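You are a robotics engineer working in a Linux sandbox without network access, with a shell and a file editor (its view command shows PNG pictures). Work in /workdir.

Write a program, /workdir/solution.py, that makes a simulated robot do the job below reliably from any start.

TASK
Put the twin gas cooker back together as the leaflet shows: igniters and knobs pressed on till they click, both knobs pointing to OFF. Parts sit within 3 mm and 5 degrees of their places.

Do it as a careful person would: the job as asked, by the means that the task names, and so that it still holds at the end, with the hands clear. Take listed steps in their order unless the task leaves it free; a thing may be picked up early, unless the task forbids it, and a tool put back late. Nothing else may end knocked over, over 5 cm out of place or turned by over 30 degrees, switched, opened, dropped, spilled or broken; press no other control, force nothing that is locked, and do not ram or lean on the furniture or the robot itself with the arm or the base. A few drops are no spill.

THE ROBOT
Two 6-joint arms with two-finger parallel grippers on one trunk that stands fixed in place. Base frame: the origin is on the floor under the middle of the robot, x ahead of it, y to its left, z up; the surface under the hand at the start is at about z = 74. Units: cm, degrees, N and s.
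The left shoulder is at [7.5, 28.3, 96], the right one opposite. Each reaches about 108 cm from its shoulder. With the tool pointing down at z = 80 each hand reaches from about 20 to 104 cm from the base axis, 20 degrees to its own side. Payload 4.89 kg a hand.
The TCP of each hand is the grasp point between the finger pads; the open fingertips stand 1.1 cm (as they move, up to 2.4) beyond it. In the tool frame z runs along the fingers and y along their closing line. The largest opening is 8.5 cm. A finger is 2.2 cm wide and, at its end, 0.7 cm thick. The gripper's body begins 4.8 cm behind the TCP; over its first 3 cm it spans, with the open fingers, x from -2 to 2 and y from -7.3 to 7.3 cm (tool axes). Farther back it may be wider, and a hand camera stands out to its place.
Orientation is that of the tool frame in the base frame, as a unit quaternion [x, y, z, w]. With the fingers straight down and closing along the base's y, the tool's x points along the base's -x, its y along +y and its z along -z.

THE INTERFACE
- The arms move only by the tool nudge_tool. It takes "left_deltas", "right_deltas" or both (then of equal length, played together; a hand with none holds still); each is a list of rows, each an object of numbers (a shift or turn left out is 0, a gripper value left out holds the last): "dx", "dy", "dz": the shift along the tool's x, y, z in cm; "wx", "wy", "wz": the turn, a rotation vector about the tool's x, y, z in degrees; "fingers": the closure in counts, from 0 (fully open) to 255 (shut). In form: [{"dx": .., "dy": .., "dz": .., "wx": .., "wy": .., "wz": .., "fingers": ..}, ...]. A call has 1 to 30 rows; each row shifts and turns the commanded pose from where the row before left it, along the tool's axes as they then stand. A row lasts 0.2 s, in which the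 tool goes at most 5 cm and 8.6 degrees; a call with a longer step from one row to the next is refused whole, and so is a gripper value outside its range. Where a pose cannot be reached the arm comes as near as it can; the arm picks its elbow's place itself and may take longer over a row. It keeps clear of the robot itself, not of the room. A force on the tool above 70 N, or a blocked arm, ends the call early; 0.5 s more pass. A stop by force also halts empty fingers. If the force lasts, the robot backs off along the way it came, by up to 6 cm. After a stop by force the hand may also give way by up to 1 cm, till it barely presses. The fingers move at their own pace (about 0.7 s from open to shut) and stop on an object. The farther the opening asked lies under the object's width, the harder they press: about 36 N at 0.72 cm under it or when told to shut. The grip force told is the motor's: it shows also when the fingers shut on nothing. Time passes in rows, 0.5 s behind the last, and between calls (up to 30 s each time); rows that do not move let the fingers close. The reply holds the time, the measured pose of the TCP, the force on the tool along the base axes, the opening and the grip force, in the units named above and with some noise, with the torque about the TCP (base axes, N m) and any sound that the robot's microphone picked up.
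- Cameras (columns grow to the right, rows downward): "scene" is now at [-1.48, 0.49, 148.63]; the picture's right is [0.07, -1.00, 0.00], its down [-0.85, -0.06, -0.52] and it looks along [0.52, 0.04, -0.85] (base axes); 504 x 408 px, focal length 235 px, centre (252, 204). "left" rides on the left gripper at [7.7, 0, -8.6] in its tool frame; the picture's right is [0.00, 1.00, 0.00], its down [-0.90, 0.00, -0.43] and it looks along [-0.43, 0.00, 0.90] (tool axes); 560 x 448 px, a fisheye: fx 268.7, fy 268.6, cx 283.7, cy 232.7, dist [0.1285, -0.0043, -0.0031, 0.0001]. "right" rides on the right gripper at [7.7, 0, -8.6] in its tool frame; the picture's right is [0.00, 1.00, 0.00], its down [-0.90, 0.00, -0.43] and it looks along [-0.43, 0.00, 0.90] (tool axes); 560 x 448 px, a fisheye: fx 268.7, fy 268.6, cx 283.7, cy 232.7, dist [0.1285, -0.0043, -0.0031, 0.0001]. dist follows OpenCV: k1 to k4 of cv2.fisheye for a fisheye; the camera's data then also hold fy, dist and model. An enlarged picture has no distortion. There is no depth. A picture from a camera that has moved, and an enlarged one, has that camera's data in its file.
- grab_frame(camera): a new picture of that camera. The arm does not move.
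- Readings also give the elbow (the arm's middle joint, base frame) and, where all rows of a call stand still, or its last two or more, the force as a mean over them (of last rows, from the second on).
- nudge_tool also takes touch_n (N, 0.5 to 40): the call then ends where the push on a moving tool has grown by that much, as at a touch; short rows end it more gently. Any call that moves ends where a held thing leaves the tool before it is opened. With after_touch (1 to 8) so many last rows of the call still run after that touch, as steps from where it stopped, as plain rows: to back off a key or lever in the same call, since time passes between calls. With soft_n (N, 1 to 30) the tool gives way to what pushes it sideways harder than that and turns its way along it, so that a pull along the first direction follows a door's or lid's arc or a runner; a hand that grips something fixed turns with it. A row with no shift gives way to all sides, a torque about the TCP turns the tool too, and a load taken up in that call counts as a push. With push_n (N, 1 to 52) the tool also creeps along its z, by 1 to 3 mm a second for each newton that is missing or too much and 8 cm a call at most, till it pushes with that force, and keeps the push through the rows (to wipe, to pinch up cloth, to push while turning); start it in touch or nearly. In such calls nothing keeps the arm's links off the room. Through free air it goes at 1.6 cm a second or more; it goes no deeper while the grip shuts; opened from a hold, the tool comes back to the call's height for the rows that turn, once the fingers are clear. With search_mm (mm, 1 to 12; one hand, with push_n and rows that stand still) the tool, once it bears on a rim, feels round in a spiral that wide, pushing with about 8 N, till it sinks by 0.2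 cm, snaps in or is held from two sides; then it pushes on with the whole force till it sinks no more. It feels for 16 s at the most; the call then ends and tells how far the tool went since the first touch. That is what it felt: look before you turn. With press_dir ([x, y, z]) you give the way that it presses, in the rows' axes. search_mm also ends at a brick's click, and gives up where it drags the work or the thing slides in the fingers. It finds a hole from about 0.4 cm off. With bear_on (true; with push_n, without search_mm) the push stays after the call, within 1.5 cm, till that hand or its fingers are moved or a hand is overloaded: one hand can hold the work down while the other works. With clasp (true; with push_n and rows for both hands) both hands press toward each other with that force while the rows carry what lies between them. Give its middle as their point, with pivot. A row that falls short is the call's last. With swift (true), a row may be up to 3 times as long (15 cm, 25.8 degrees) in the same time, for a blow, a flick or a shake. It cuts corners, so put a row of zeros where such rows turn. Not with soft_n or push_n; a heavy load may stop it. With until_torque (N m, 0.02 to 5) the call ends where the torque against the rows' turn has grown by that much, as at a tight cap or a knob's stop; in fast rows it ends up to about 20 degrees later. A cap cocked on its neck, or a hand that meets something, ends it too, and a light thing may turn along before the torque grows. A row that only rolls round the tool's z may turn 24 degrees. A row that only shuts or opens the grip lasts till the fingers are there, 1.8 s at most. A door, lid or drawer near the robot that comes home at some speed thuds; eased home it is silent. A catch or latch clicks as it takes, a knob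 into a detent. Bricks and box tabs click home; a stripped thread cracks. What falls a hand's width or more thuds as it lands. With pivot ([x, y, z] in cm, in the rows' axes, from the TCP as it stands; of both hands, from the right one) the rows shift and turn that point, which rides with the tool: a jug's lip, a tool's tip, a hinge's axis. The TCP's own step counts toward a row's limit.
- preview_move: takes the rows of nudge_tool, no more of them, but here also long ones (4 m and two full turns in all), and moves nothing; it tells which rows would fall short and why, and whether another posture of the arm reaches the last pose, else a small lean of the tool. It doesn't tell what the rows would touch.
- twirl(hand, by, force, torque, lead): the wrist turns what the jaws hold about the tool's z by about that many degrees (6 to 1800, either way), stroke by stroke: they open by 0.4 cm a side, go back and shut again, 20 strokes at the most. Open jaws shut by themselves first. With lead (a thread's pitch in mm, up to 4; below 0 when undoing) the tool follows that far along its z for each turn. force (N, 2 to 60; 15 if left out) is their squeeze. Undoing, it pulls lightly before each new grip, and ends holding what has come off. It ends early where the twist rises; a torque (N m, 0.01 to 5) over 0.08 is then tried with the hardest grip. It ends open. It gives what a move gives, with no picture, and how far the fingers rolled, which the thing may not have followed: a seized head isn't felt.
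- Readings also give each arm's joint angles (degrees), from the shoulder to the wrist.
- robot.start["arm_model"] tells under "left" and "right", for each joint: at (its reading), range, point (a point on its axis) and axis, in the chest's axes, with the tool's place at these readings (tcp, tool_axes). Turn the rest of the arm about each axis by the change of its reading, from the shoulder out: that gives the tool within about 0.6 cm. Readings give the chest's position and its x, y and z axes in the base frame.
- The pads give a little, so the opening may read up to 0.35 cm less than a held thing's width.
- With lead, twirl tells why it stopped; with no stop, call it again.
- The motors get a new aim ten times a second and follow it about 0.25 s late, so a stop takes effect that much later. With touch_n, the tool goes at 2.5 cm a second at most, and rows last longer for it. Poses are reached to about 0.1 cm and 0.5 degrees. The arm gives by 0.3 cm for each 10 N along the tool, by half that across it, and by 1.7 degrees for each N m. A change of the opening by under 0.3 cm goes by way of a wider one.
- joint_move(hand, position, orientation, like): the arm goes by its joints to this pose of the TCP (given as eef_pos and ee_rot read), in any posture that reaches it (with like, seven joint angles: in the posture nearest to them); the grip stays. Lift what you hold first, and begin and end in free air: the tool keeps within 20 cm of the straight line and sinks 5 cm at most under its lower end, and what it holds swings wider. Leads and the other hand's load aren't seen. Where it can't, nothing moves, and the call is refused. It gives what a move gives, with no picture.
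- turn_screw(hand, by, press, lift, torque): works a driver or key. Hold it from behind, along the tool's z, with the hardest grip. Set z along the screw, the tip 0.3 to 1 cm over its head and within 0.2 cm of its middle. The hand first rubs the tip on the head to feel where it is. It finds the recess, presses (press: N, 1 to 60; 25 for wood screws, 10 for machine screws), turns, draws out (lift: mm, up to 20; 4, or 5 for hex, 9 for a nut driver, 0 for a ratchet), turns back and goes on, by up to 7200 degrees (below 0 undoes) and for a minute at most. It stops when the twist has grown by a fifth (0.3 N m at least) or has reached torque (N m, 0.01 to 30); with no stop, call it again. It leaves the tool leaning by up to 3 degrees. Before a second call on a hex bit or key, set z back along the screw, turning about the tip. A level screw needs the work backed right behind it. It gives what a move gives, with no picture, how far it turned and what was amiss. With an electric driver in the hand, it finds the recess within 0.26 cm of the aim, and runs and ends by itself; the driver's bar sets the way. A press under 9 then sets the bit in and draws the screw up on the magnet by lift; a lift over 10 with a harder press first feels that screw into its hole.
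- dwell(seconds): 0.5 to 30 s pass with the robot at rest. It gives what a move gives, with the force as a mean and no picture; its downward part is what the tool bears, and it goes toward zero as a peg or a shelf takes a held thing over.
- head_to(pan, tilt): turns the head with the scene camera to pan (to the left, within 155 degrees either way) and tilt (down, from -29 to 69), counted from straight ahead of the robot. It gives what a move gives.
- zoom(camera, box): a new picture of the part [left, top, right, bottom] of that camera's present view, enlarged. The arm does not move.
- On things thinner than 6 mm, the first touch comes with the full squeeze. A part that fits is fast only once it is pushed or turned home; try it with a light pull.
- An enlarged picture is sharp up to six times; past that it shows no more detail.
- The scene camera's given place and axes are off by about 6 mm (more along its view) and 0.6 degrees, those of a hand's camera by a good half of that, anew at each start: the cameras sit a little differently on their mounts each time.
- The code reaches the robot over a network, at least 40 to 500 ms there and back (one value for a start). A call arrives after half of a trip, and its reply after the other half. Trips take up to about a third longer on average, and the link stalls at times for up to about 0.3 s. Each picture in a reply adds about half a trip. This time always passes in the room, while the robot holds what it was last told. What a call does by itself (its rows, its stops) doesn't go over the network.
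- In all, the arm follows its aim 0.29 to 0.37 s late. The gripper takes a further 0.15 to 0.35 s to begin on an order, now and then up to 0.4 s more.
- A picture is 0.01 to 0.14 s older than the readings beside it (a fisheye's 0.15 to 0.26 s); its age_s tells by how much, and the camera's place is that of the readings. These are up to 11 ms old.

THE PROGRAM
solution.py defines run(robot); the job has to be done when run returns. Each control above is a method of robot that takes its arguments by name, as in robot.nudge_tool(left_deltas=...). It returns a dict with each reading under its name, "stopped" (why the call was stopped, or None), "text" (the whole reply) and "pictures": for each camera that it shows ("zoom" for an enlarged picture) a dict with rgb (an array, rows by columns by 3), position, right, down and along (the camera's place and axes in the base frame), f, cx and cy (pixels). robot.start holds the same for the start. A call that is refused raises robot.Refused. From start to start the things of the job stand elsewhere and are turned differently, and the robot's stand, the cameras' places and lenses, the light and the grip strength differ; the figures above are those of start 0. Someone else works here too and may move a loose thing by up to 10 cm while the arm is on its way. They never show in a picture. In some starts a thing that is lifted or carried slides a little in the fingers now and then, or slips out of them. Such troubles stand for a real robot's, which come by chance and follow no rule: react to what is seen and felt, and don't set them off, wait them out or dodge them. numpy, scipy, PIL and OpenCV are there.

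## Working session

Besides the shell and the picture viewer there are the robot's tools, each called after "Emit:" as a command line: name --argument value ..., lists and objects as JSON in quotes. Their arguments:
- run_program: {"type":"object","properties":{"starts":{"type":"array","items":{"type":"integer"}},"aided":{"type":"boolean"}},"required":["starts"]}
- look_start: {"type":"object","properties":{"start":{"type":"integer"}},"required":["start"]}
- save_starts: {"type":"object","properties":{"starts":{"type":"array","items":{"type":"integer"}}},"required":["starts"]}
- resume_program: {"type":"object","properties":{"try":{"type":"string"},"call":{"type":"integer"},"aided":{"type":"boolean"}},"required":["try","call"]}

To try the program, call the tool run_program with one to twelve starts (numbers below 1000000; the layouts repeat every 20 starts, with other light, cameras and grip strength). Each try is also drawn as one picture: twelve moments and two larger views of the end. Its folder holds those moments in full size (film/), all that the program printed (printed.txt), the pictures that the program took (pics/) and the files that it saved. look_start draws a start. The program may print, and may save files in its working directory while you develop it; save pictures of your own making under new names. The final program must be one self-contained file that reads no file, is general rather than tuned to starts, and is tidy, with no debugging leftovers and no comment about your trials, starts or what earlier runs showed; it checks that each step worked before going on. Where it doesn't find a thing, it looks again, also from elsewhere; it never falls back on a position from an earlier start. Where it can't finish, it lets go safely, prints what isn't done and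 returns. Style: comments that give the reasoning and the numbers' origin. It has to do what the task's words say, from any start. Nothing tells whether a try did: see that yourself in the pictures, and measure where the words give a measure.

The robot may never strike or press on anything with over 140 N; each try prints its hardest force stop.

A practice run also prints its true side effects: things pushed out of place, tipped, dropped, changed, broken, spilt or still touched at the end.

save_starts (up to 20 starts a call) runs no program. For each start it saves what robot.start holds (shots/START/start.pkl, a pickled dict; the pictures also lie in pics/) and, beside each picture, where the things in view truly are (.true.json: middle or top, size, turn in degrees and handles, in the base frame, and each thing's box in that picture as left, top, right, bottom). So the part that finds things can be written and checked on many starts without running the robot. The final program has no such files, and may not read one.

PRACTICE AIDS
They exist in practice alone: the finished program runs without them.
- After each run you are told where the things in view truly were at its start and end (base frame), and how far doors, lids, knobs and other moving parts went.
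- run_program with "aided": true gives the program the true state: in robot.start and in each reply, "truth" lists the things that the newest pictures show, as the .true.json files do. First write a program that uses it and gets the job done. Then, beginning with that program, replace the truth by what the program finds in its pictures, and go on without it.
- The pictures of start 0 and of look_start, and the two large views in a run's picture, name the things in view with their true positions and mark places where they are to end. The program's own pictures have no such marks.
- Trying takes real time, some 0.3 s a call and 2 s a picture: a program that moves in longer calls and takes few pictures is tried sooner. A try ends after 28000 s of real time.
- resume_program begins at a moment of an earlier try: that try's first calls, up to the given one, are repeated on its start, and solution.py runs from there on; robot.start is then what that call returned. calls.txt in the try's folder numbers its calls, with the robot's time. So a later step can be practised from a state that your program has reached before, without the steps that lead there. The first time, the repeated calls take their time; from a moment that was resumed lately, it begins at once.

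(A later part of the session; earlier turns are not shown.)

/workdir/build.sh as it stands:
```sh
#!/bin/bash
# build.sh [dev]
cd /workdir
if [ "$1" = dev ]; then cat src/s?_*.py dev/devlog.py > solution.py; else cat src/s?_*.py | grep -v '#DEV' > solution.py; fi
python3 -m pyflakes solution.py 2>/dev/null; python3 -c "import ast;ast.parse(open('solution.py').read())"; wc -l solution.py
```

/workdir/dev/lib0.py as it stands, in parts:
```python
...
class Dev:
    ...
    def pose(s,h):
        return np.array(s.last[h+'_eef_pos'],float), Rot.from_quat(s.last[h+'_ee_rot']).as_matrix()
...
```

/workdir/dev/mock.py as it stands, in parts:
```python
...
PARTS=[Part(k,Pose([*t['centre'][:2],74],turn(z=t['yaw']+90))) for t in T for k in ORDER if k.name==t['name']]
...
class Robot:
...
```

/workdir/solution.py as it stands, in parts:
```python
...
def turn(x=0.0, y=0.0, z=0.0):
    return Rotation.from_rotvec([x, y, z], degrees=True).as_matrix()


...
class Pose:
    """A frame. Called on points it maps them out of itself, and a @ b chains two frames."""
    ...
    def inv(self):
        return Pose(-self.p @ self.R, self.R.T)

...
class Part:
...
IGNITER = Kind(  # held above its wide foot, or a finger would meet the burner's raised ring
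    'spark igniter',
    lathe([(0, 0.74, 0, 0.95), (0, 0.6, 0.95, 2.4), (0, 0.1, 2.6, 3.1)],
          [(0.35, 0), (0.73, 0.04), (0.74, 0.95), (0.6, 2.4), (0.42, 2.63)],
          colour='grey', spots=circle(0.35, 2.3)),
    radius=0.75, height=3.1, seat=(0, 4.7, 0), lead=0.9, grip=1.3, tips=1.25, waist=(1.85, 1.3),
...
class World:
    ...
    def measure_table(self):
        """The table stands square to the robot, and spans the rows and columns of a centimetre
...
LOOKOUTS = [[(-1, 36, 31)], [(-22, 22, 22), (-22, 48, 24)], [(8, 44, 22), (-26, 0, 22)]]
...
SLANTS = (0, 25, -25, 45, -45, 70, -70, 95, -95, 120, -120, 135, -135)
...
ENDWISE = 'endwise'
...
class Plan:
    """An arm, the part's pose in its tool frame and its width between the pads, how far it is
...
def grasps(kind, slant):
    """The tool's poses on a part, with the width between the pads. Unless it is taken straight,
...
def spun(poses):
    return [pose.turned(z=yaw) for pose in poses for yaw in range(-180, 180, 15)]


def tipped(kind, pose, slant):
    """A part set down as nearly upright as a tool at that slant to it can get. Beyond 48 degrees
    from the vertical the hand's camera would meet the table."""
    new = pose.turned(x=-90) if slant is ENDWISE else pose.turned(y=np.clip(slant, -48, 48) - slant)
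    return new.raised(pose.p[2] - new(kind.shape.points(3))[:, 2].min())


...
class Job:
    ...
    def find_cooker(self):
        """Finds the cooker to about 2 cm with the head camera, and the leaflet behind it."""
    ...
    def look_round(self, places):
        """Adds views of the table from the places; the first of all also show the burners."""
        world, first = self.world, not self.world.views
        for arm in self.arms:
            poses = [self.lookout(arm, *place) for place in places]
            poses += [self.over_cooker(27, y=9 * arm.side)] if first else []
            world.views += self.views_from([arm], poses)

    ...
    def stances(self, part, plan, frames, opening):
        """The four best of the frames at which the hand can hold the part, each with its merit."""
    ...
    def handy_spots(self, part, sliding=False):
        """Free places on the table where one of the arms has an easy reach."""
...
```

```bash
cd /workdir; sed -n 1,330p src/s6_job.py
```

```text
# ---------------------------------------------------------------- the job

TABLE = 74.0  # as told; the hand cameras then measure it
ATTEMPTS = 14  # for each seat, counting those that only clear the way
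# Where the hands look over the table from, in the cooker's frame, each on its own side.
LOOKOUTS = [[(-1, 36, 31)], [(-22, 22, 22), (-22, 48, 24)], [(8, 44, 22), (-26, 0, 22)]]
# Angles between the fingers and a part's axis, for a part that can't be taken straight.
SLANTS = (0, 25, -25, 45, -45, 70, -70, 95, -95, 120, -120, 135, -135)
# One that lies close along the cooker's side leaves room for the fingers only at its two ends.
ENDWISE = 'endwise'


@dataclass
class Plan:
    """An arm, the part's pose in its tool frame and its width between the pads, how far it is
    leaned on the way, and its frame at both ends."""
    arm: Arm
    grasp: Pose
    width: float
    lean: float
    source: Pose = None
    target: Pose = None

    def tool(self, pose, lean=0):
        return leaned(pose, self.grasp, lean) @ self.grasp.inv()


def grasps(kind, slant):
    """The tool's poses on a part, with the width between the pads. Unless it is taken straight,
    the pads hold it near one of their corners, which would else dip under it."""
    def by_corners(pose, width):
        return [(pose @ Pose((x, 0, 0.3 - tip_depth(width))), width) for x in (0.75, -0.75)]

    sides = (kind.wall, -kind.wall) if kind.wall else (0,)
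    if slant is ENDWISE:
        return [] if kind.wall else by_corners(Pose(kind.middle, turn(x=90) @ DOWN), kind.height)
    if slant:
        height, width = kind.waist
        return [grasp for y in sides
                for grasp in by_corners(Pose((0, y, height), turn(y=slant) @ DOWN), width)]
    return [(Pose((0, y, kind.tips + tip_depth(kind.grip)), turn(z=flip) @ DOWN), kind.grip)
            for y in sides for flip in ((0, 180) if kind is KNOB else (0,))]


def spun(poses):
    return [pose.turned(z=yaw) for pose in poses for yaw in range(-180, 180, 15)]


def tipped(kind, pose, slant):
    """A part set down as nearly upright as a tool at that slant to it can get. Beyond 48 degrees
    from the vertical the hand's camera would meet the table."""
    new = pose.turned(x=-90) if slant is ENDWISE else pose.turned(y=np.clip(slant, -48, 48) - slant)
    return new.raised(pose.p[2] - new(kind.shape.points(3))[:, 2].min())


def leaned(pose, grasp, angle, on_table=False):
    """A pan lifted on its pinched side, its far side resting on the guard's rim or the table."""
    side = np.sign(grasp.inv().p[1])
    new = pose.turned(x=side * angle, about=np.array([0, -6.5 * side, 0.7]))
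    far = [(0, -6.3 * side, 0), (0, -8 * side, 0.7)]  # the corners of its foot and of its floor
    return new.raised(pose(far)[:, 2].min() - new(far)[:, 2].min()) if on_table else new


def leaning(pose, grasp):
    """How far a pan's pinched side is lifted."""
    return np.degrees(np.arcsin(pose.R[2, 1])) * np.sign(grasp.inv().p[1])


def aimed(point, distance, R):
    """The tool pose, turned by R from straight down, whose camera looks at the point."""
    return Pose(point - R @ DOWN @ LENS([0, 0, distance]), R @ DOWN)


def hover(kind):
    """The lift that brings the fingertips 3.5 cm over the part, where the camera sees all of it."""
    return kind.height - kind.tips + 3.5


class Job:
    def __init__(self, robot):
        self.robot = robot
        self.arms = [Arm(robot, 'left'), Arm(robot, 'right')]
        self.world = None

    # ---- looking

    def find_cooker(self):
        """Finds the cooker to about 2 cm with the head camera, and the leaflet behind it."""
        picture = self.robot.start['pictures']['scene']
        for pan, nod in ((0, 45), (25, 50), (-25, 50), (0, 60)):
            axes = np.array([picture[axis] for axis in ('right', 'down', 'along')]).T
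            views = [View(picture, Pose(picture['position'], axes))]
            poses = [Pose((60, 0, TABLE + COOKER_HEIGHT), turn(z=a)) for a in range(-24, 25, 3)]
            score, cooker = search(COOKER, poses, views, grid(0.8, 28, 36), blur=1.2)[0]
            if score > 0.55:
                behind = cooker @ Pose((20, 0, -COOKER_HEIGHT))
                poses = [behind.turned(z=a) for a in range(-12, 13, 3)]
                score, leaflet = search(LEAFLET_FACE, poses, views, grid(0.8, 10, 20),
                                        [(COOKER, cooker)], 1.2)[0]
                if score < SURE:  # unseen, it is taken to stand as near as it can
                    leaflet = cooker @ Pose((11, 0, -COOKER_HEIGHT))
                self.world = World(cooker, leaflet)
                return
            self.robot.head_to(pan=pan, tilt=nod)
            picture = self.robot.grab_frame(camera='scene')['pictures']['scene']
        raise Setback('the cooker is nowhere to be seen')

    def lookout(self, arm, x, y, z):
        return Pose(self.world.cooker([x, y * arm.side, z]), turn(y=10) @ DOWN)

    def over_cooker(self, distance, yaw=0, roll=0, y=0):
        """The tool pose whose camera looks at the cooker, between its burners and its spindles."""
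        cooker = self.world.cooker
        return aimed(cooker([-6, y, 0]), distance, cooker.R @ turn(z=yaw) @ turn(x=roll))

    def views_from(self, arms, poses, most=None, at=None):
        """Pictures from the poses, each by the first of the arms that can take it."""
        views = []
        for pose in filter(self.world.has_room, poses):
            for arm in [arm for arm in arms if arm.reaches(pose) and len(views) != most]:
                self.park(self.other(arm))
                if arm.can_follow([pose]):
                    self.travel(arm, pose, opening=8.5)
                    views.append(arm.look(at))
                    break
        return views

    def views_of(self, point, distance, enlarged=False):
        """Three pictures of a point from different sides, each from as near as there is room. The
        hand has to lean for a point near the arm's base or near the wall."""
        world, poses = self.world, []
        for pitch, yaw in product((0, 30, -25), (-70, 0, 70, 140, -140)):
            R = turn(y=pitch) @ turn(z=yaw)
            line = [aimed(point, distance + more, R) for more in (0, 4, 8)]
            if world.in_sight(point + 0.5 * UP, line[0](LENS.p)):
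                poses += list(filter(world.has_room, line))[:1]
        arms = sorted(self.arms, key=lambda arm: -arm.side * point[1])
        return self.views_from(arms, poses, 3, point if enlarged else None)

    def look_round(self, places):
        """Adds views of the table from the places; the first of all also show the burners."""
        world, first = self.world, not self.world.views
        for arm in self.arms:
            poses = [self.lookout(arm, *place) for place in places]
            poses += [self.over_cooker(27, y=9 * arm.side)] if first else []
            world.views += self.views_from([arm], poses)

    def calibrate(self):
        """Measures the cooker, and how each hand camera sits on its mount, from the same pictures.
        Turning the hand tells the two apart, and rolling it to the sides gives the height."""
        world, cookers = self.world, []
        spread = (0.5, 0.5, 0.3, 0, 0, 1.5, 0.25, 0.25, 0.45, 0.3, 0.3, 0.3)  # the mounts' as told
        for arm in self.arms:
            arm.mount = np.zeros(6)
            poses = [self.over_cooker(22, yaw, roll) for yaw in (-70, 70) for roll in (-25, 25)]
            views = self.views_from([arm], [self.over_cooker(30), *poses[:2], self.over_cooker(19),
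                                            *poses[2:], self.lookout(arm, *LOOKOUTS[0][0])])
            turned = [world.cooker.turned(z=a) for a in range(-3, 4)]
            cooker = search(COOKER, turned, views[:1], grid(0.25, 10, 10), blur=1.5)[0][1]
            cooker, change = align(cooker, views)
            arm.adjust(change, views)
            # The plain marks can be drawn in from afar; the rings' close rims would be mixed up.
            for shape, reaches in ((MARKS, (10, 8, 6, 4, 3, 2, 2)), (COOKER, (2, 1.5, 1.5))):
                cooker, change = refine(shape, cooker, views, spread, reaches=reaches)
                arm.adjust(change, views)
            dev(f'cal {arm.name} n={len(views)} {likeness(COOKER, cooker, views)[0]:.2f} mount {arm.mount.round(2)} {dev_cooker(arm, cooker)}')  #DEV
            if len(views) < 3 or likeness(COOKER, cooker, views)[0] < 0.75:  # a true fit has 0.9
                raise Setback(f'the {arm.name} camera could not be set right on the cooker')
            cookers.append(cooker)
        if apart(*cookers) > 0.3:
            raise Setback('the two hands see the cooker in different places')
        cooker = blend(*cookers, 0.5)
        world.leaflet = cooker @ world.cooker.inv() @ world.leaflet  # the head's error is common
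        world.cooker = cooker

    def survey(self):
        """Finds the parts on the table, looking from more places while some are missing."""
        world = self.world
        for places in LOOKOUTS:
            self.look_round(places)
            if not world.first_views:
                world.first_views = list(world.views)
                world.measure_table()
                dev(f'table {world.near} {world.far} leaflet {world.leaflet.p.round(1)}')  #DEV
            world.find_parts()
            dev_found(self)  #DEV
            if not world.lost:
                return

    def review(self):
        """Checks that everything is where it should be, and seeks what isn't."""
        world = self.world
        world.views = []
        self.look_round(LOOKOUTS[0])
        world.follow_cooker(world.views)
        world.check_loose()
        for _ in range(2):  # a lost part may hide a seat, or may have knocked another out
            for part in sorted(world.lost, key=lambda part: -part.kind.radius):
                self.seek(part)
            if world.lost:
                return
            world.check_seats()

    def seek(self, lost):
        """Looks for a part where something has changed, and then everywhere, from more places."""
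        world = self.world
        if not self.inspect(lost, world.changes()):
            if len(world.views) <= len(world.first_views):
                self.look_round(LOOKOUTS[1] + LOOKOUTS[2])
            last_seen = np.r_[lost.middle[:2], world.cooker.p[2]]
            self.inspect(lost, world.views + self.views_of(last_seen, 30))

    def inspect(self, lost, views):
        """Takes a close look at what seems to be the part, beginning round where it was lost;
        tells whether it was found."""
        world, kind = self.world, lost.kind
        squares = sorted(world.suspects(kind, views), key=lambda p: apart(Pose(p), lost.pose))
        for first in range(0, len(squares), 24):
            tried = []
            for score, pose in world.sightings(kind, squares[first:first + 24], views):
                middle = pose(kind.middle)
                again = any(apart(Pose(middle), place) < 2 for place in tried)
                if score < 0.25 or again or len(tried) == 2:
                    continue
                tried.append(Pose(middle))
                dev(f'sighted {kind.name} {score:.2f} {middle.round(1)} {dev_part(self.arms, kind, pose)}', True)  #DEV
                near = self.views_of(middle, 18 + kind.radius, enlarged=not kind.wall)
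                score, pose = world.identify(kind, middle, near) if len(near) > 1 else (0, pose)
                dev(f'inspected {kind.name} {score:.2f} n={len(near)} {pose(kind.middle).round(1)} {dev_part(self.arms, kind, pose)}', True)  #DEV
                if score > SURE:
                    world.lost.remove(lost)
                    world.enter(Part(kind, pose, lost.clicked))
                    return True
        return False

    def study_grasp(self, arm):
        """Sees how the part really sits in the fingers."""
        kind, pose, others = arm.held, arm.load, self.world.fixtures()
        views = [arm.look_at(kind, pose)]
        pinch = arm.grasp.inv()([0, 0, tip_depth(kind.grip) - 0.6])
        if kind.wall:  # it may sag from the pads, and swing and twist between them
            angles = product((-4, -2, 0, 2, 4), (-6, -3, 0, 3, 6), (-4, -2, 0, 2, 4))
            poses = [pose.turned(*three, about=pinch) for three in angles]
            shifts, spread = grid(0.15, 0, 0, 0.45), (0.05, 0.05, 0.15, 2, 2, 2)
        else:  # the pads centre it along their closing line, and it slides mostly down
            poses, shifts = [pose], grid(0.08, 0, 0.24, 0.8)
            spread = (0.06, 0.06, 0.15, 0.3, 1.5, 2 if kind is KNOB else 0)
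        rough = search(kind.shape, poses, views, shifts @ arm.tool.R.T, others)[:5]
        poses = [refine(kind.shape, pose, views, spread, others, pinch)[0] for _, pose in rough]
        fits = search(kind.shape, poses, views, np.zeros((1, 3)), others)
        score, pose = finest(kind.shape, fits, views, others)
        dev(f'grasp {kind.name} {score:.2f} change {(arm.load.inv() @ pose).p.round(2)} {rotvec(arm.load.R.T @ pose.R).round(1)} {dev_part(arm, kind, pose)}')  #DEV
        if score > SURE:
            arm.grasp = arm.tool.inv() @ pose

    # ---- moving

    def other(self, arm):
        return self.arms[arm is self.arms[0]]

    def travel(self, arm, goal, **options):
        """Up, across and down, no higher than need be: what slips then falls the least."""
        world, start = self.world, arm.aim @ arm.grasp
        body = arm.grasp.inv()(hand_points(max(arm.width, options.get('opening', 0))))
        if arm.held:
            body = np.vstack([body, arm.held.shape.points(3)])
        stops = [start, goal]
        ends = world.cooker.inv()([start.p, goal.p])
        if ends[:, 0].max() > 3 and apart(start, goal) > 8:  # pass in front of the leaflet
            stops[1:1] = [Pose(world.cooker([min(x, 1), y, z]), pose.R)
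                          for (x, y, z), pose in zip(ends, stops)]
        for z in world.table + np.arange(2, 45, 0.5):
            route = [pose.raised(max(z - pose.p[2], 0)) for pose in stops]
            swept = [blend(a, b, t)(body) for a, b in zip(route, route[1:])
                     for t in np.linspace(0, 1, 2 + int(np.abs(a(body) - b(body)).max()))]
            if world.clearance(np.vstack(swept)) > (2.5 if arm.held is PAN else 1.2):
                break
        pace = 2.5 if arm.held is PAN else 3.5 if arm.held else 4.8
        if not arm.move(*route, goal, pace=pace, **options):
            raise Setback(f'the {arm.name} arm was held up on its way')

    def park(self, arm):
        """High beside the arm's own shoulder, out of the other's way and view."""
        goal = Pose([*arm.base + (39, 10 * arm.side), self.world.table + 32], DOWN)
        if np.linalg.norm(arm.aim.p - goal.p) > 3:
            self.travel(arm, goal)

    # ---- planning

    def plan(self, part, targets, slants=(0,), carry=True):
        """The arm and grasp with the most room and the easiest reach at both ends, or None."""
        kind, plans = part.kind, []
        for arm, slant in product(self.arms, slants):
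            # Level, the pan's 3.9 N on a 7.8 cm lever would prise the fingers open. They hold
            # about 0.8 N cm for each newton of grip, so it is leaned till the lever is that short.
            lean = np.degrees(np.arccos(min(0.8 * arm.strength / (3.9 * kind.wall), 1))
                              ) if kind is PAN and carry else 0
            by_bar = kind is KNOB and not slant  # all else is round, and can be taken at any yaw
            for tool, width in grasps(kind, slant):
                plan = Plan(arm, tool.inv(), width, lean)
                frames = [part.pose] if by_bar else spun([part.pose])
                sources = self.stances(part, plan, frames, 1.6)
                if sources:
                    goals = [tipped(kind, pose, slant)
                             for pose in (targets if by_bar and slants == (0,) else spun(targets))]
                    plans += [(a + b - lean / 100 - tilt(goal.R) / 40,
                               replace(plan, source=source, target=goal)) for (a, source), (b, goal)
                              in product(sources, self.stances(part, plan, goals, 0.9))]
        for _, plan in islice(best(plans), 40):
            self.park(self.other(plan.arm))
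            start, end = plan.tool(plan.source, plan.lean), plan.tool(plan.target, plan.lean)
            grip, release = plan.tool(plan.source), plan.tool(plan.target)
            # The test lets a row fall 0.3 cm short, so both ends are tried a little deeper.
            if plan.arm.can_follow([grip.back(8), grip.back(-1), start, start.raised(12),
                                    end.raised(5), end, release.back(-1), release.back(6)]):
                return plan
        return None

    def stances(self, part, plan, frames, opening):
        """The four best of the frames at which the hand can hold the part, each with its merit."""
        arm, hand, found = plan.arm, hand_points(plan.width + opening), []
        for frame in frames:
            tools = [plan.tool(frame, lean) for lean in sorted({0, plan.lean})]
            slope = 180 - tilt(tools[0].R)
            points = np.vstack([tool(hand) for tool in tools])
            if (slope < 62 and points[:, 2].min() > self.world.table - 0.1
                    and all(map(arm.reaches, tools))):
                room = self.world.clearance(points, part)
                strain = max(abs(arm.roll(tool)) / 300 + abs(arm.stretch(tool) - 55) / 100
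                             for tool in tools)
```

```bash
cd /workdir; sed -n 330,620p src/s6_job.py
```

```text
                             for tool in tools)
                if room > 0.02:
                    found.append((min(room, 1.5) - strain - slope / 60, frame))
        return best(found)[:4]

    def handy_spots(self, part, sliding=False):
        """Free places on the table where one of the arms has an easy reach."""
        world, body = self.world, part.kind.shape.points(3) + 0.3 * UP

        def handy(spot):
            way = [blend(part.pose, spot, t)(body) for t in np.linspace(0.1, 1, 12) if sliding]
            return (36 < min(np.linalg.norm(spot.p[:2] - arm.base) for arm in self.arms) < 72
                    and all(world.clearance(points, part) > 0.5 for points in way))

        return list(islice(filter(handy, world.free_spots(part)), 10))

    # ---- handling

    def approach(self, part, plan):
        """Looks at the part from just above; tells whether it is where the plan has it."""
        arm, kind, world = plan.arm, part.kind, self.world
        self.travel(arm, plan.tool(plan.source).back(hover(kind)), opening=plan.width + 1.6)
        score, pose = world.locate(kind, plan.source, [arm.look_at(kind, plan.source)], 1.2,
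                                   world.things(but=part))
        dev(f'close {kind.name} {score:.2f} moved {apart(pose, plan.source):.2f} {dev_part(arm, kind, pose)}')  #DEV
        if score < SURE:
            raise Setback(f'the {kind.name} is not where it was seen', part)
        part.pose = pose
        if plan.width != KNOB.grip:  # the yaw of a round grip is the plan's to choose
            pose = pose.turned(z=heading(pose.R.T @ plan.source.R))
        near = apart(pose, plan.source) < 1 and between(pose.R, plan.source.R) < 12
        plan.source = pose
        return near

    def grip(self, part, plan):
        arm, kind, world = plan.arm, part.kind, self.world
        tool = plan.tool(plan.source)
        arm.move(tool.back(hover(kind) - 3))
        if arm.move(tool, pace=0.5, touch_n=5) and np.linalg.norm(arm.tool.p - tool.p) > 0.2:
            arm.move(tool, pace=0.5, touch_n=5)  # a second landing is more exact
        if np.linalg.norm(arm.tool.p - tool.p) > 0.6:
            raise Setback(f'the fingers could not get down to the {kind.name}', part)
        arm.set_fingers(0)
        if not max(plan.width - 0.4, 0.1) < arm.width < plan.width + 0.4:  # the pads give 0.35 cm
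            raise Setback(f'the fingers missed the {kind.name}', part)
        if kind.wall:  # any piece of a wall feels the same, and pinching it swings the part round
            score, plan.source = world.locate(kind, plan.source, [arm.look()], 1.2,
                                              world.things(but=part))
            dev(f'gripped {score:.2f} {dev_part(arm, kind, plan.source)}')  #DEV
            if score < SURE:
                raise Setback(f'the {kind.name} is not in the fingers as it should be', part)
        arm.held, arm.grasp, arm.clicked = kind, arm.tool.inv() @ plan.source, False
        world.loose.remove(part)
        if plan.lean:  # as the pads take the pan's weight, it will sag by 5.5 degrees
            pinch = arm.grasp.inv()([0, 0, tip_depth(plan.width) - 0.6])
            arm.grasp = arm.grasp.turned(x=5.5 * np.sign(pinch[1]), about=pinch)

    def lift(self, plan, start):
        """Takes the load off what it rests on, leaning it first if it is to be leaned."""
        arm = plan.arm
        more = max(plan.lean - leaning(start, arm.grasp), 0) if plan.lean else 0
        arc = [leaned(start, arm.grasp, angle, on_table=True)
               for angle in np.linspace(0, more, 2 + int(more / 6))[1:]]
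        if not arm.move(*arc, arc[-1].raised(2), pace=1.5):
            raise Setback(f'the {arm.held.name} could not be lifted')
        if plan.lean:
            self.study_grasp(arm)

    def lower(self, plan, target, on_table):
        """Brings the load down till it touches, levelling it on the way if it leans; tells whether
        it got level. A gap under the leaning pan is worth less the steeper it stands."""
        arm = plan.arm
        if not plan.lean:
            arm.move(target.raised(arm.held.lead + 0.4))
        else:
            for gap in (0.3, 0.7, 1.2):
                angles = np.arange(np.clip(leaning(arm.load, arm.grasp), 1, plan.lean), 0, -6)
                arc = [leaned(target, arm.grasp, angle, on_table)
                       .raised(gap / np.cos(np.radians(angle))) for angle in angles]
                if arm.move(*arc, pace=1.0, touch_n=10):
                    break
                dev(f'ARC TOUCH gap {gap} at {leaning(arm.load, arm.grasp):.0f}', True)  #DEV
            else:
                return False
        arm.move(target.raised(-0.4), pace=0.3, touch_n=3)
        return True

    def push_home(self, arm, seat):
        """Presses the load into its seat; tells whether it went in, and clicked if it has to."""
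        def gap():
            return arm.load.p[2] - seat.p[2]

        dev(f'touch gap {gap():.2f}')  #DEV
        for _ in range(4):  # giving way sideways lets a chamfer lead it in
            before = gap()
            arm.press(12 if arm.held.clicks else 5 if arm.held.wall else 8, rows=5, soft_n=1.5)
            if gap() < 0.15 or gap() > before - 0.1:
                break
        if gap() > 0.25 and not arm.clicked and not arm.held.wall:  # it stands on a rim
            dev(f'SEARCH {arm.held.name} gap {gap():.2f}', True)  #DEV
            arm.press(10, search_mm=4)
        dev(f'pressed gap {gap():.2f} clicked {arm.clicked}')  #DEV
        if not arm.held.clicks:
            return gap() < 0.25
        for force in (20, 28):  # the catch holds it off by a millimetre till it is pushed enough
            if not arm.clicked and gap() < 0.4:
                arm.press(force, rows=8, soft_n=2)
                dev(f'harder {arm.held.name} {force} gap {gap():.2f} clicked {arm.clicked}', True)  #DEV
        return arm.clicked

    def release(self, plan, target):
        """Opens just enough to clear the neighbours, draws back, and sees where the part stands."""
        arm, kind = plan.arm, plan.arm.held
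        arm.send([{'dz': 0.0}] * 3, soft_n=1)  # a strained hand would flick the part as it opens
        arm.let_go(plan.width + 0.9)
        part = Part(kind, target, arm.clicked)
        arm.move(arm.tool.back(hover(kind)))
        if tilt(target.R) > 5:
            raise Setback(f'the {kind.name} has been moved but is not upright yet', part)
        score, pose = self.world.locate(kind, target, [arm.look_at(kind, target)], 0.8,
                                        self.world.things())
        dev(f'released {kind.name} {score:.2f} {dev_part(arm, kind, pose)}')  #DEV
        if score < SURE:
            raise Setback(f'the {kind.name} is not where it was let go', part)
        return replace(part, pose=pose)

    def set_down(self, plan, target):
        """Carries the load to a place on the table and leaves it there."""
        arm = plan.arm
        self.travel(arm, leaned(target, arm.grasp, plan.lean, True).raised(arm.held.lead + 2))
        self.lower(plan, target, on_table=True)
        self.world.enter(self.release(plan, target))

    def restand(self, part):
        """Stands a part that can't go to its seat as it is on a handy place of the table, or at
        least turns it toward upright. A pan that stands on the table is slid. If no hand can get
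        at the part, a neighbour is moved out of the way instead."""
        world, stuck = self.world, part
        near = [p for p in world.loose if p is not stuck
                and apart(p.pose, stuck.pose) < p.kind.radius + stuck.kind.radius + 3]
        for part in [stuck] + near:
            kind, sliding = part.kind, part.kind is PAN and world.stands(part)
            spots = self.handy_spots(part, sliding)
            plan = self.plan(part, spots, (*SLANTS, ENDWISE), carry=not sliding)
            if plan:
                break
        else:
            raise Setback(f'no hand can take the {stuck.kind.name}', stuck)
        dev(f'RESTAND {kind.name} {plan.arm.name} tilt {tilt(plan.source.R):.0f}->{tilt(plan.target.R):.0f} tool {180 - tilt(plan.tool(plan.source).R):.0f}->{180 - tilt(plan.tool(plan.target).R):.0f} to {plan.target.p.round(0)}', True)  #DEV
        if not self.approach(part, plan):
            return
        self.grip(part, plan)
        if sliding:
            plan.arm.move(plan.source.raised(0.4), plan.target.raised(0.4), pace=1.5)
            self.lower(plan, plan.target, on_table=True)
            world.enter(self.release(plan, plan.target))
        else:
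            self.lift(plan, plan.source)
            self.set_down(plan, plan.target)

    def insert(self, plan, kind, side):
        """Takes the load to its seat and pushes it home; returns the seat's pose if it went in."""
        world, arm = self.world, plan.arm
        spin = world.seat(kind, side).inv() @ plan.target
        for _ in range(3):
            over = leaned(world.seat(kind, side) @ spin, arm.grasp, plan.lean).raised(kind.lead + 3)
            self.travel(arm, over)
            self.study_grasp(arm)
            world.follow_cooker([arm.look()], [(kind.shape, arm.load)])
            seat = world.seat(kind, side) @ spin
            if apart(leaned(seat, arm.grasp, plan.lean), over) < 1:
                if self.lower(plan, seat, on_table=False) and self.push_home(arm, seat):
                    return seat
                dev(f'RETRY {kind.name} {dev_part(arm, kind, arm.load)}', True)  #DEV
                self.lift(plan, arm.load)
        raise Setback(f'the {kind.name} would not go in')

    def install(self, kind, side, slack):
        """One attempt at filling a seat. What has fallen is cleared away first, from the top."""
        world = self.world
        fallen = [part for part in world.loose if not world.stands(part)]
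        parts = [part for part in world.loose if part.kind is kind]
        if fallen:
            part = max(fallen, key=lambda part: part.pose(part.kind.shape.points(3))[:, 2].max())
        elif parts:
            part = max(parts, key=lambda part: side * part.pose.p[1])
        else:
            raise Setback(f'no {kind.name} is to be seen')
        plan = part.kind is kind and self.plan(part, [world.seat(kind, side)])
        if not plan:
            return self.restand(part)
        dev(f'== {kind.name} {side} {plan.arm.name} yaws {heading(plan.source.R):.0f} {heading(plan.target.R):.0f} lean {plan.lean:.0f}')  #DEV
        if not self.approach(part, plan):
            return
        self.grip(part, plan)
        try:
            self.lift(plan, plan.source)
            seat = self.insert(plan, kind, side)
        except Setback:
            if plan.arm.held:
                for _, spot in self.stances(part, plan, spun(self.handy_spots(part)), 0.9)[:1]:
                    self.set_down(plan, spot)
                    world.lose(world.loose[-1])  # to be looked at anew: it may be the wrong way up
            raise
        part = self.release(plan, seat)
        world.enter(part, slack)
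        dev(f"{'end' if (kind, side) in world.seated else 'NOT SEATED'} {kind.name} {(world.seat(kind, side).inv() @ part.pose).p.round(2)} {tilt(part.pose.R):.1f} {heading(world.cooker.R.T @ part.pose.R):.1f} clicked {part.clicked}", (kind, side) not in world.seated)  #DEV

    def back_off(self):
        """Leaves whatever is held on what lies under it, and lifts both hands out of the work."""
        for arm in self.arms:
            if arm.held:
                self.world.lose(Part(arm.held, arm.load))
                with suppress(Setback):
                    arm.move(arm.load.raised(self.world.table - arm.load.p[2]), pace=0.5, touch_n=3)
            if arm.held or arm.reading('gripper_force') > 5:
                arm.let_go(arm.width + 1)
            rise = self.world.table + 20 - arm.tool.p[2]
            if rise > 0:
                drawn = arm.tool.back(min(rise, 3))
                arm.move(drawn, drawn.raised(rise), pace=2.5)

    def prepare(self):
        for arm in self.arms:
            arm.set_fingers(0)
            arm.strength = arm.reading('gripper_force')
        dev(f'grip {[arm.strength for arm in self.arms]}', True)  #DEV
        for last in (False, False, True):
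            try:
                self.find_cooker()
                self.calibrate()
                return self.survey()
            except Setback as setback:
                if last:
                    raise
                print(f'Looking again: {setback}.')

    def assemble(self):
        world, attempts = self.world, Counter()
        doubtful = bool(world.lost)
        while attempts[None] < 3 * ATTEMPTS:
            try:
                if doubtful or not world.empty_seats():  # the finished cooker is looked over too
                    self.review()
                    doubtful = False
                if not world.empty_seats():
                    return
                seat = world.empty_seats()[0]
                attempts[seat] += 1
                if attempts[seat] > ATTEMPTS:
                    return
                # A part that looks a little off is set anew; if it stays so, the measure is off.
                self.install(*seat, slack=0.22 if attempts[seat] < 3 else 0.3)
            except Setback as setback:
                print(f'Looking again: {setback}.')
                dev(f'SETBACK {setback}')  #DEV
                if setback.lost:
                    world.lose(setback.lost)
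                attempts[None] += 1
                self.back_off()
                doubtful = True


def run(robot):
    job = Job(robot)
    try:
        job.prepare()
        job.assemble()
    except (Setback, robot.Refused) as reason:
        print(f'Stopping: {reason}.')
    if job.world is None:
        print('Not done: nothing has been put on the cooker.')
        return
    with suppress(Setback, robot.Refused):
        job.back_off()
        for arm in job.arms:
            job.park(arm)
    left = [f"the {'left' if side > 0 else 'right'} {kind.name}"
            for kind, side in job.world.empty_seats()]
    print(f"Not done: {', '.join(left)}." if left else 'The cooker is together.')
```

```bash
cd /workdir; cat dev/mock.py; cat dev/devlog.py; tail -40 /tmp/mock/log.txt
```

```text
"""Kinematic mock for flow tests: python3 mock.py layout [event ...]"""
import sys,os,pickle,json,glob,time
os.makedirs('/tmp/mock',exist_ok=True); os.chdir('/tmp/mock')
exec(compile(open('/workdir/solution.py').read(),'solution.py','exec'))
layout=int(sys.argv[1]); events=sys.argv[2:]
st=pickle.load(open(f'/workdir/shots/{layout}/start.pkl','rb'))
T={(t['name'],*t['centre']):t for f in glob.glob(f'/workdir/shots/{layout}/pics/*.true.json') for t in json.load(open(f))['things']}.values()
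b=[t for t in T if t['name']=='cooker body'][0]; R=turn(z=b['yaw']+90); CK=[Pose(np.array([*b['centre'][:2],79])+R@(2,0,0),R)]
PARTS=[Part(k,Pose([*t['centre'][:2],74],turn(z=t['yaw']+90))) for t in T for k in ORDER if k.name==t['name']]
COL={IGNITER:(200,195,190),BASE:(170,165,160),RING:(150,115,40),CAP:(32,30,29),GUARD:(110,125,105),PAN:(36,34,33),KNOB:(150,25,25)}
rng=np.random.default_rng(1)
def render(cam,f,c,size,dist=None):
    u,v=np.meshgrid(np.arange(size[0])+.5-c[0],np.arange(size[1])+.5-c[1]); u=u/f[0]; v=v/f[1]
    if dist is None: d=np.dstack([u,v,np.ones_like(u)])
    else:
        r=np.hypot(u,v)+1e-9; A=np.linspace(0,1.5,300); a=np.interp(r,A*np.polyval([*dist[::-1],1],A*A),A); d=np.dstack([np.sin(a)*u/r,np.sin(a)*v/r,np.cos(a)])
    D=unit(d.reshape(-1,3))@cam.R.T; depth=np.full(len(D),1e3); rgb=np.full((len(D),3),90.)
    t=(74-cam.p[2])/D[:,2]; P=cam.p+t[:,None]*D; m=(t>0)&(P[:,0]>15)&(P[:,0]<105)&(abs(P[:,1])<80); depth[m]=t[m]; rgb[m]=(60,110,70)
    def thing(shape,pose,col,rad,extra=()):
        to=pose.p-cam.p; idx=np.flatnonzero(D@unit(to)>np.cos(np.arcsin(min(rad/np.linalg.norm(to),1)))) if rad<np.linalg.norm(to) else np.arange(len(D))
        e=pose.inv()(cam.p); d=D[idx]@pose.R+1e-12
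        def put(t,m,shade,col=col):
            m=m&(t>0)&(t<depth[idx]); depth[idx[m]]=t[m]; rgb[idx[m]]=np.multiply(col,shade)
        for k,(box,cl) in enumerate([(b,col) for b in shape.boxes]+list(extra)):
            ends=(np.array(box)[:,None]-e)/d; en=ends.min(0); t=en.max(1); ok=t<ends.max(0).min(1)
            for ax in range(3): put(t,ok&(en.argmax(1)==ax),(.5,.65,1.0 if shape is COOKER else 1.3)[ax],cl)
        for k,(x,y,ri,ro,lo,hi) in enumerate(shape.tubes):
            ex=e[:2]-(x,y); a=(d[:,:2]**2).sum(1); bb=d[:,:2]@ex
            for z,sh in ((hi,1.25 if shape is COOKER else 1-.2*k),(lo,.8)):
                t=(z-e[2])/d[:,2]; r=np.linalg.norm(ex+t[:,None]*d[:,:2],axis=1); put(t,(r>=ri)&(r<=ro),sh)
            for r,s in ((ro,-1),(ri,1)):
                q=bb*bb-a*(ex@ex-r*r); t=(-bb+s*np.sqrt(np.maximum(q,0)))/a; z=e[2]+t*d[:,2]; put(t,(q>0)&(z>lo)&(z<hi)&(r>0),.55)
    thing(COOKER,CK[0],(150,145,140),30,[(((-14.85,-17.85,-1),(8.85,17.85,0)),(120,116,112))]+[])
    thing(Shape([(-11.3,y,0,.7,0,.1) for y in (9,-9)]),CK[0],(30,30,30),30)
    for p in PARTS: thing(p.kind.shape,p.pose,COL[p.kind],p.kind.radius+p.kind.height,[(((.3,-.14,2.4),(1.4,.14,2.6)),(190,190,190))] if p.kind is KNOB else [])
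    im=cv2.GaussianBlur(rgb.reshape(size[1],size[0],3),(0,0),.7)
    return np.clip(im+rng.normal(0,1.2,im.shape),0,255).astype(np.uint8)
def fire(name):
    if name in events: events.remove(name); print('   [event]',name); return True
class Robot:
    class Refused(Exception): pass
    def __init__(s):
        s.t=0; s.calls=0; s.tool={h:Pose(st[h+'_eef_pos'],DOWN) for h in ('left','right')}; s.w={h:8.5 for h in s.tool}; s.held={h:None for h in s.tool}; s.g={h:0 for h in s.tool}; s.snapped=set()
        s.start=dict(st); p=dict(st['pictures']['scene']); p['rgb']=cv2.resize(render(Pose(p['position']+(.5,.5,0),np.array([p['right'],p['down'],p['along']]).T),(3*p['f'],)*2,(3*p['cx'],3*p['cy']),(1512,1224)),(504,408),interpolation=cv2.INTER_AREA); s.start['pictures']={**st['pictures'],'scene':p}
    def truth(s):
        return [dict(name='cooker body',centre=CK[0]([-2,0,-1.8]).tolist(),yaw=heading(CK[0].R)-90)]+[dict(name=p.kind.name,centre=p.pose([0,0,p.kind.height/2]).tolist(),yaw=heading(p.pose.R)-90,tilt=tilt(p.pose.R),foot_top_z=[round(float(p.pose.p[2]),1)]) for p in PARTS]
    def head_to(s,**k): pass
    def preview_move(s,**k):
        return {'text':'ok'}
    def floor(s,p):
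        q=CK[0].inv()(p.pose.p)
        if -15<q[0]<9 and abs(q[1])<18:
            off=min(np.hypot(*(q-np.multiply(p.kind.seat,(1,a,1)))[:2]) for a in (1,-1))
            if off>2: return 79
            return 79+p.kind.seat[2]+(0 if off<.3 and 'jam'+p.kind.name.split()[1] not in events else .8)
        return 74
    def nudge_tool(s,**k):
        h='left' if 'left_deltas' in k else 'right'; rows=k[h+'_deltas']; assert 0<len(rows)<=30; stopped=None; text=''; s.calls+=1
        for r in rows:
            d=np.array([r.get(a,0) for a in ('dx','dy','dz','wx','wy','wz')]); assert np.linalg.norm(d[:3])<=5 and np.linalg.norm(d[3:])<=8.6,d
            s.tool[h]=s.tool[h].changed(d); s.t+=.2
            if 'fingers' in r:
                w=(255-r['fingers'])/30
                if w>.1:
                    s.w[h]=w; s.g[h]=0
                    if s.held[h]:
                        p=s.held[h][0]; t=tilt(p.pose.R); c=p.middle; print('   [let go at tilt %.0f]'%t) if t>10 else 0
                        if t>3:
                            ax=np.r_[unit(np.cross(UP,p.pose.R[:,2]))]; R=turn(*ax*((0 if t<69 else 90 if t<111 else 180)-t))@p.pose.R; p.pose=Pose(c-R@p.kind.middle,R)
                        p.pose=p.pose.raised(s.floor(p)-p.pose(p.kind.shape.points(1))[:,2].min())
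                    s.held[h]=None
                else:
                    s.w[h]=0; s.g[h]=22
                    for p in PARTS:
                        q=p.pose.inv()(s.tool[h]([0,0,tip_depth(p.kind.grip)-.3]))
                        if abs(np.hypot(*q[:2])-p.kind.wall)<1.1 and -.6<q[2]<p.kind.height+.6: s.held[h]=(p,s.tool[h].inv()@p.pose); s.w[h]=p.kind.grip if (p.pose.R.T@s.tool[h].R)[2,2]<-.97 else p.kind.waist[1]; s.snapped.discard(p)
            if s.held[h]:
                p,g=s.held[h]; z0=p.pose.p[2]; p.pose=s.tool[h]@g; n=p.kind.name.split()[1]
                if 'touch_n' in k and p.pose.p[2]<s.floor(p) and tilt(p.pose.R)<8:
                    dz=s.floor(p)-p.pose.p[2]; s.tool[h]=s.tool[h].raised(dz); p.pose=p.pose.raised(dz); stopped='touch'
                    if s.floor(p)>79.5+p.kind.seat[2]: fire('jam'+n)
                    break
                if p.pose.p[2]>76.5 and np.linalg.norm(d[:2])>1:
                    for ev,R,z in (('slip',np.eye(3),0),('lying',turn(z=40)@turn(x=90),p.kind.radius),('flip',turn(x=180),p.kind.height)):
                        if fire(ev+n): p.pose=Pose([*p.pose.p[:2]+(1,1),s.floor(Part(p.kind,Pose(p.pose.p+(1,1,0))))+z],R); s.held[h]=None; s.w[h]=0; stopped='the held thing left the tool'; break
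                    if stopped: break
                    if fire('cooker'+n):
                        new=Pose(CK[0].p+(-1,2,0),CK[0].R@turn(z=4))
                        for o in PARTS:
                            if o is not p and o.pose.p[2]>78: o.pose=new@CK[0].inv()@o.pose
                        CK[0]=new
            else:
                for p in PARTS:
                    if apart(p.pose,s.tool[h])<p.kind.wall+1 and s.tool[h].p[2]<86 and fire('move'+p.kind.name.split()[1]): p.pose=Pose(p.pose.p+(-4,-3,0),p.pose.R)
        if 'push_n' in k and s.held[h]:
            p=s.held[h][0]
            if p.kind.clicks and p.pose.p[2]<79.1+p.kind.seat[2] and p not in s.snapped: text='heard: snap'; s.snapped.add(p)
        out={'stopped':stopped,'text':text,'time_s':round(s.t,1),'truth':s.truth()}
        for h,t in s.tool.items(): out.update({h+'_eef_pos':t.p.round(2).tolist(),h+'_ee_rot':Rotation.from_matrix(t.R).as_quat().tolist(),h+'_width':s.w[h],h+'_gripper_force':s.g[h],h+'_contact_force':[0,0,0],h+'_torque':[0,0,0]})
        return out
    def cam(s,h): return (s.tool[h]@LENS).changed(np.array([.1,-.2,.2,.2,-.2,.1]))
    def grab_frame(s,camera):
        p=dict(s.start['pictures'][camera])
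        if camera!='scene': p['rgb']=render(s.cam(camera),(p['f'],p['fy']),(p['cx'],p['cy']),(560,448),p['dist'])
        return {'text':'','pictures':{camera:p},'truth':s.truth()}
    def zoom(s,camera,box):
        p=st['pictures'][camera]; c=(np.array(box[:2])+box[2:])/2-(p['cx'],p['cy']); r=np.linalg.norm(c)/p['f']+1e-9; c=c/r*np.tan(r/(1+.12*r*r)); k=2.4; c=224-k*c
        q=dict(f=k*p['f'],cx=c[0],cy=c[1]); q['rgb']=render(s.cam(camera),(q['f'],)*2,c,(448,448))
        return {'text':'','pictures':{'zoom':q},'truth':s.truth()}
t0=time.time(); rb=Robot(); run(rb)
print('calls',rb.calls,'sim',round(rb.t),'real',round(time.time()-t0),'left events',events)
for p in PARTS:
    q=CK[0].inv()@p.pose; e=min(np.linalg.norm(q.p-np.multiply(p.kind.seat,(1,a,1))) for a in (1,-1))
    if e>.2 or (p.kind.clicks and p not in rb.snapped): print('WRONG',p.kind.name,q.p,tilt(q.R))

# ---- DEV
import json, inspect, time
from PIL import Image
np.set_printoptions(precision=2, suppress=True, linewidth=200)
_log = open('log.txt', 'w'); _n = [0]; _calls = [0]
def dev(text, loud=False):
    print(text, file=_log, flush=True)
    if loud: print(text)
def dev_call(arm, arguments):
    L = arm.reply; h = arm.name
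    extra = [l[:150] for l in L['text'].split('\n') if not l.startswith(('left_', 'right_', 'left joints', 'right joints', 'chest', 'head', 'time_s', 'stopped', 'stops so far'))]
    who = [f.function for f in inspect.stack(0)[2:8] if f.function not in ('send', 'call', '_inject', 'play')]
    opts = {k: v for k, v in arguments.items() if 'deltas' not in k and k != 'press_dir'}
    print('   ', '/'.join(who[:2][::-1]), h[0], 't', L['time_s'], L[h + '_eef_pos'], 'y%.0f t%.1f' % (heading(arm.tool.R), 180 - tilt(arm.tool.R)), 'F', L[h + '_contact_force'], 'T', L[h + '_torque'], 'w', L[h + '_width'], opts or '', (L['stopped'] or '')[:70], extra or '', file=_log, flush=True)
    if L['stopped'] and not arguments: print('stop', who[:2], L['stopped'][:90])
def dev_picture(arm, p, reply):
    if 'truth' in reply: arm.reply['truth'] = reply['truth']
    who = [f.function for f in inspect.stack(0)[2:7] if f.function not in ('look_at', '_look2', 'views_from')][0]
    _n[0] += 1; name = '%03d_%s_%s' % (_n[0], who, arm.held.name.split()[1] if arm.held else '')
    Image.fromarray(p['rgb']).save(name + '.png')
    d = {k: (np.asarray(v).tolist() if k != 'model' else v) for k, v in p.items() if k != 'rgb'}
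    d.update({arm.name + '_pos': arm.reading('eef_pos'), arm.name + '_rot': arm.reading('ee_rot'), 'hand': arm.name, 'width': arm.width, 'truth': arm.reply.get('truth'), 'mount': arm.mount.tolist(), 'load': [arm.load.p.tolist(), arm.load.R.tolist()]})
    json.dump(d, open(name + '.json', 'w')); print('    pic', name, file=_log)
    for t in arm.reply.get('truth') or []:
        if t['name'] == 'cooker body': _ck[0] = t
    _truth.append(arm.reply.get('truth') or [])
_ck = [None]; _truth = []
def dev_cooker(arm, c):
    b = _ck[0]
    if not b: return ''
    R = turn(z=b['yaw'] + 90); return 'err %s %.1f' % ((c.p - np.array([*b['centre'][:2], 79]) - R @ (2, 0, 0)).round(2), heading(c.R) - heading(R))
def dev_part(arm, kind, pose):
    ts = [t for T in (_truth[-3:] if isinstance(arm, list) else [arm.reply.get('truth') or []]) for t in T if t['name'] == kind.name]
    if not ts: return ''
    c = pose([0, 0, kind.height / 2]); t = min(ts, key=lambda t: np.linalg.norm(t['centre'] - c))
    return 'err %s tilt %.1f/%d%s z %s' % ((c - t['centre']).round(2), tilt(pose.R), t['tilt'], ' yaw %.0f' % wrap(heading(pose.R) - t['yaw'] - 90) if kind is KNOB else '', t['foot_top_z'])
def dev_found(job):
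    w = job.world; T = [t for ts in _truth[-4:] for t in ts]
    if w.lost: dev('MISSING %s' % [p.kind.name for p in w.lost], True)
    for p in w.loose:
        e = min([np.linalg.norm(p.pose.p[:2] - t['centre'][:2]) for t in T if t['name'] == p.kind.name], default=0)
        if e > .7: dev('FALSE %s %s %.1f' % (p.kind.name, p.pose.p.round(1), e), True)
# ---- deliberate drops
DROPS = 4
_send, _review, _views_of = Arm.send, Job.review, Job.views_of
_inj = {}
def _inject(arm, rows, **options):
    who = [f.function for f in inspect.stack(0)[2:5]]
    if DROPS and arm.held and who == ['move', 'travel', 'insert'] and len(rows) > 8:
        if not _inj:
            rng = np.random.default_rng(int(arm.strength * 1000 + arm.robot.start['pictures']['scene']['rgb'].sum()))
            _inj.update(rng=rng, todo=[ORDER[i] for i in rng.choice(7, DROPS, p=np.array([1.3, 1, 1, 1, 1, .6, 1.1]) / 7)])
        if arm.held in _inj['todo'] and _inj['rng'].random() < .7:
            _inj['todo'].remove(arm.held)
            k = int(len(rows) * _inj['rng'].uniform(.2, .7)); rows = [dict(r) for r in rows[:k + 4]]
            rows[k]['fingers'] = closure(arm.width + 1.2); kind, grasp = arm.held, arm.grasp
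            dev(f'DROP {kind.name} row {k}', True)
            arm.held = None; _send(arm, rows, **options); arm.aim = arm.tool; arm.held = kind
            return _send(arm, [{'fingers': 255}])
    return _send(arm, rows, **options)
Arm.send = _inject
_fails = [0]
def _review2(job):
    t = time.process_time(); _review(job); dev(f'review took {time.process_time() - t:.0f} s')
    _fails[0] = _fails[0] + 1 if job.world.lost else 0
    if job.world.lost: dev('STILL LOST %s' % [(p.kind.name, {(*t['centre'], t['tilt']) for T in _truth[-12:] for t in T if t['name'] == p.kind.name}) for p in job.world.lost], True)
    if _fails[0] >= 1: raise job.robot.Refused('dev stop')
Job.review = _review2

inspected spark igniter 0.69 n=3 [47.1 10.2 74.7] err [-0.02  0.03 -0.01] tilt 90.1/89 z [74.8]
review took 31 s
SETBACK no hand can take the spark igniter
    back_off/move l t 480.6 [46.92, 9.87, 97.0] y70 t0.0 F [0, 0, 0] T [0, 0, 0] w 8.5   ['']
    travel/move l t 484.2 [63.49, 31.0, 109.99] y-0 t10.0 F [0, 0, 0] T [0, 0, 0] w 8.5   ['']
    pic 111_look_round_
    travel/move l t 487.0 [54.55, 3.99, 94.81] y0 t0.0 F [0, 0, 0] T [0, 0, 0] w 8.5   ['']
    pic 112_look_round_
    travel/move l t 490.8 [45.01, 51.99, 106.0] y-0 t0.0 F [0, 0, 0] T [0, 0, 0] w 8.5   ['']
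    travel/move r t 493.0 [63.5, -41.0, 110.0] y-0 t10.0 F [0, 0, 0] T [0, 0, 0] w 8.5   ['']
    pic 113_look_round_
    travel/move r t 495.8 [54.56, -14.01, 94.81] y0 t0.0 F [0, 0, 0] T [0, 0, 0] w 8.5   ['']
    pic 114_look_round_
cooker 0.89 -> 0.89 shift 0.02
check gas knob 0.88 [-0.01 -0.01  0.  ] 0.0
check gas knob 0.84 [-0.01 -0.01  0.  ] 0.0
check flame ring 0.94 [ 0. -0.  0.] 0.0
check flame ring 0.89 [ 0.01 -0.    0.  ] 0.0
check crepe pan 0.96 [ 0.   -0.02  0.  ] 0.0
check crepe pan 0.94 [-0.26 -0.02  0.  ] 0.0
check burner cap 0.96 [-0.   -0.01  0.  ] 0.0
check burner cap 0.93 [ 0.01 -0.    0.  ] 0.0
check burner base 0.96 [-0.   -0.01  0.  ] 0.0
check burner base 0.95 [-0. -0.  0.] 0.0
check wind guard 0.93 [ 0.01 -0.01  0.  ] 0.0
check wind guard 0.85 [ 0.01 -0.01  0.  ] 0.0
check spark igniter 0.79 [0.01 0.01 0.  ] 0.0
sighted spark igniter 0.54 [47.  10.2 74.7] err [-0.05  0.06 -0.04] tilt 84.1/89 z [74.8]
    travel/move r t 499.0 [45.01, -52.01, 106.0] y0 t0.0 F [0, 0, 0] T [0, 0, 0] w 8.5   ['']
    travel/move l t 502.6 [46.91, 10.61, 83.07] y-70 t0.0 F [0, 0, 0] T [0, 0, 0] w 8.5   ['']
    pic 115_views_of_
    travel/move l t 505.8 [46.65, 10.24, 83.08] y0 t0.0 F [0, 0, 0] T [0, 0, 0] w 8.5   ['']
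    pic 116_views_of_
    travel/move l t 509.0 [46.91, 9.88, 83.07] y70 t0.0 F [0, 0, 0] T [0, 0, 0] w 8.5   ['']
    pic 117_views_of_
flip [(0.68, 91, 151), (0.22, 85, -144)]
inspected spark igniter 0.68 n=3 [47.1 10.2 74.7] err [-0.02  0.02 -0.01] tilt 90.6/89 z [74.8]
review took 33 s
    back_off/move l t 511.2 [46.91, 9.88, 97.0] y70 t0.0 F [0, 0, 0] T [0, 0, 0] w 8.5   ['']
    travel/move l t 514.6 [45.01, 51.99, 106.0] y-0 t0.0 F [0, 0, 0] T [0, 0, 0] w 8.5   ['']
```

```bash
cd /workdir; ./build.sh dev; sed -i 's/^DROPS = 4/DROPS = 0/' solution.py; cat > dev/t44.py <<'EOF'
import sys
src=open('/workdir/dev/mock.py').read()
src=src[:src.index('t0=time.time(); rb=Robot()')]
sys.argv=['mock.py','5']
exec(compile(src,'mock','exec'))
rb=Robot(); job=Job(rb)
for a in job.arms: a.strength=22
job.find_cooker(); w=job.world; w.cooker=CK[0]
job.look_round(LOOKOUTS[0]); w.first_views=list(w.views); w.measure_table()
w.loose=[Part(p.kind,p.pose) for p in PARTS]
for p in w.loose: print(p.kind.name,p.pose.p.round(1))
ig=min([p for p in w.loose if p.kind is IGNITER],key=lambda p:p.pose.p[1])
R=turn(z=40)@turn(x=90)
ig.pose=Pose(np.array([47.1,10.2,74.74])-R@IGNITER.middle,R)
spots=job.handy_spots(ig); print('spots',[s.p.round(0) for s in spots])
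for arm in job.arms:
  for slant in (*SLANTS,ENDWISE):
    for tool,width in grasps(IGNITER,slant):
        plan=Plan(arm,tool.inv(),width,0)
        s=job.stances(ig,plan,spun([ig.pose]),1.6)
        if s:
            g=job.stances(ig,plan,[tipped(IGNITER,p,slant) for p in spun(spots)],.9)
            print(arm.name,slant,len(s),len(g))
print(job.plan(ig,spots,(*SLANTS,ENDWISE)))
import pickle
EOF
cd dev; time python3 t44.py
```

```text
1806 solution.py
burner base [43.4 -4.9 74. ]
flame ring [61.2 18.2 74. ]
burner cap [72.3 22.7 74. ]
wind guard [48.6 34.6 74. ]
crepe pan [76.5 35.3 74. ]
burner base [ 42.5 -30.2  74. ]
flame ring [ 70.1 -31.8  74. ]
burner cap [ 50.9 -28.7  74. ]
wind guard [ 83.1 -48.   74. ]
crepe pan [ 49.6 -46.   74. ]
spark igniter [53.9 23.1 74. ]
gas knob [42.8  6.6 74. ]
spark igniter [44.1 11.4 74. ]
gas knob [ 62.9 -31.7  74. ]
spots [array([42., 15., 74.]), array([38., 11., 74.]), array([46., 19., 74.]), array([38., 15., 74.]), array([42., 19., 74.]), array([50., 19., 74.]), array([38., 19., 74.]), array([46., 23., 74.]), array([42., 23., 74.]), array([38., 23., 74.])]
None
real	0m5.811s
user	0m7.361s
sys	0m0.681s
```

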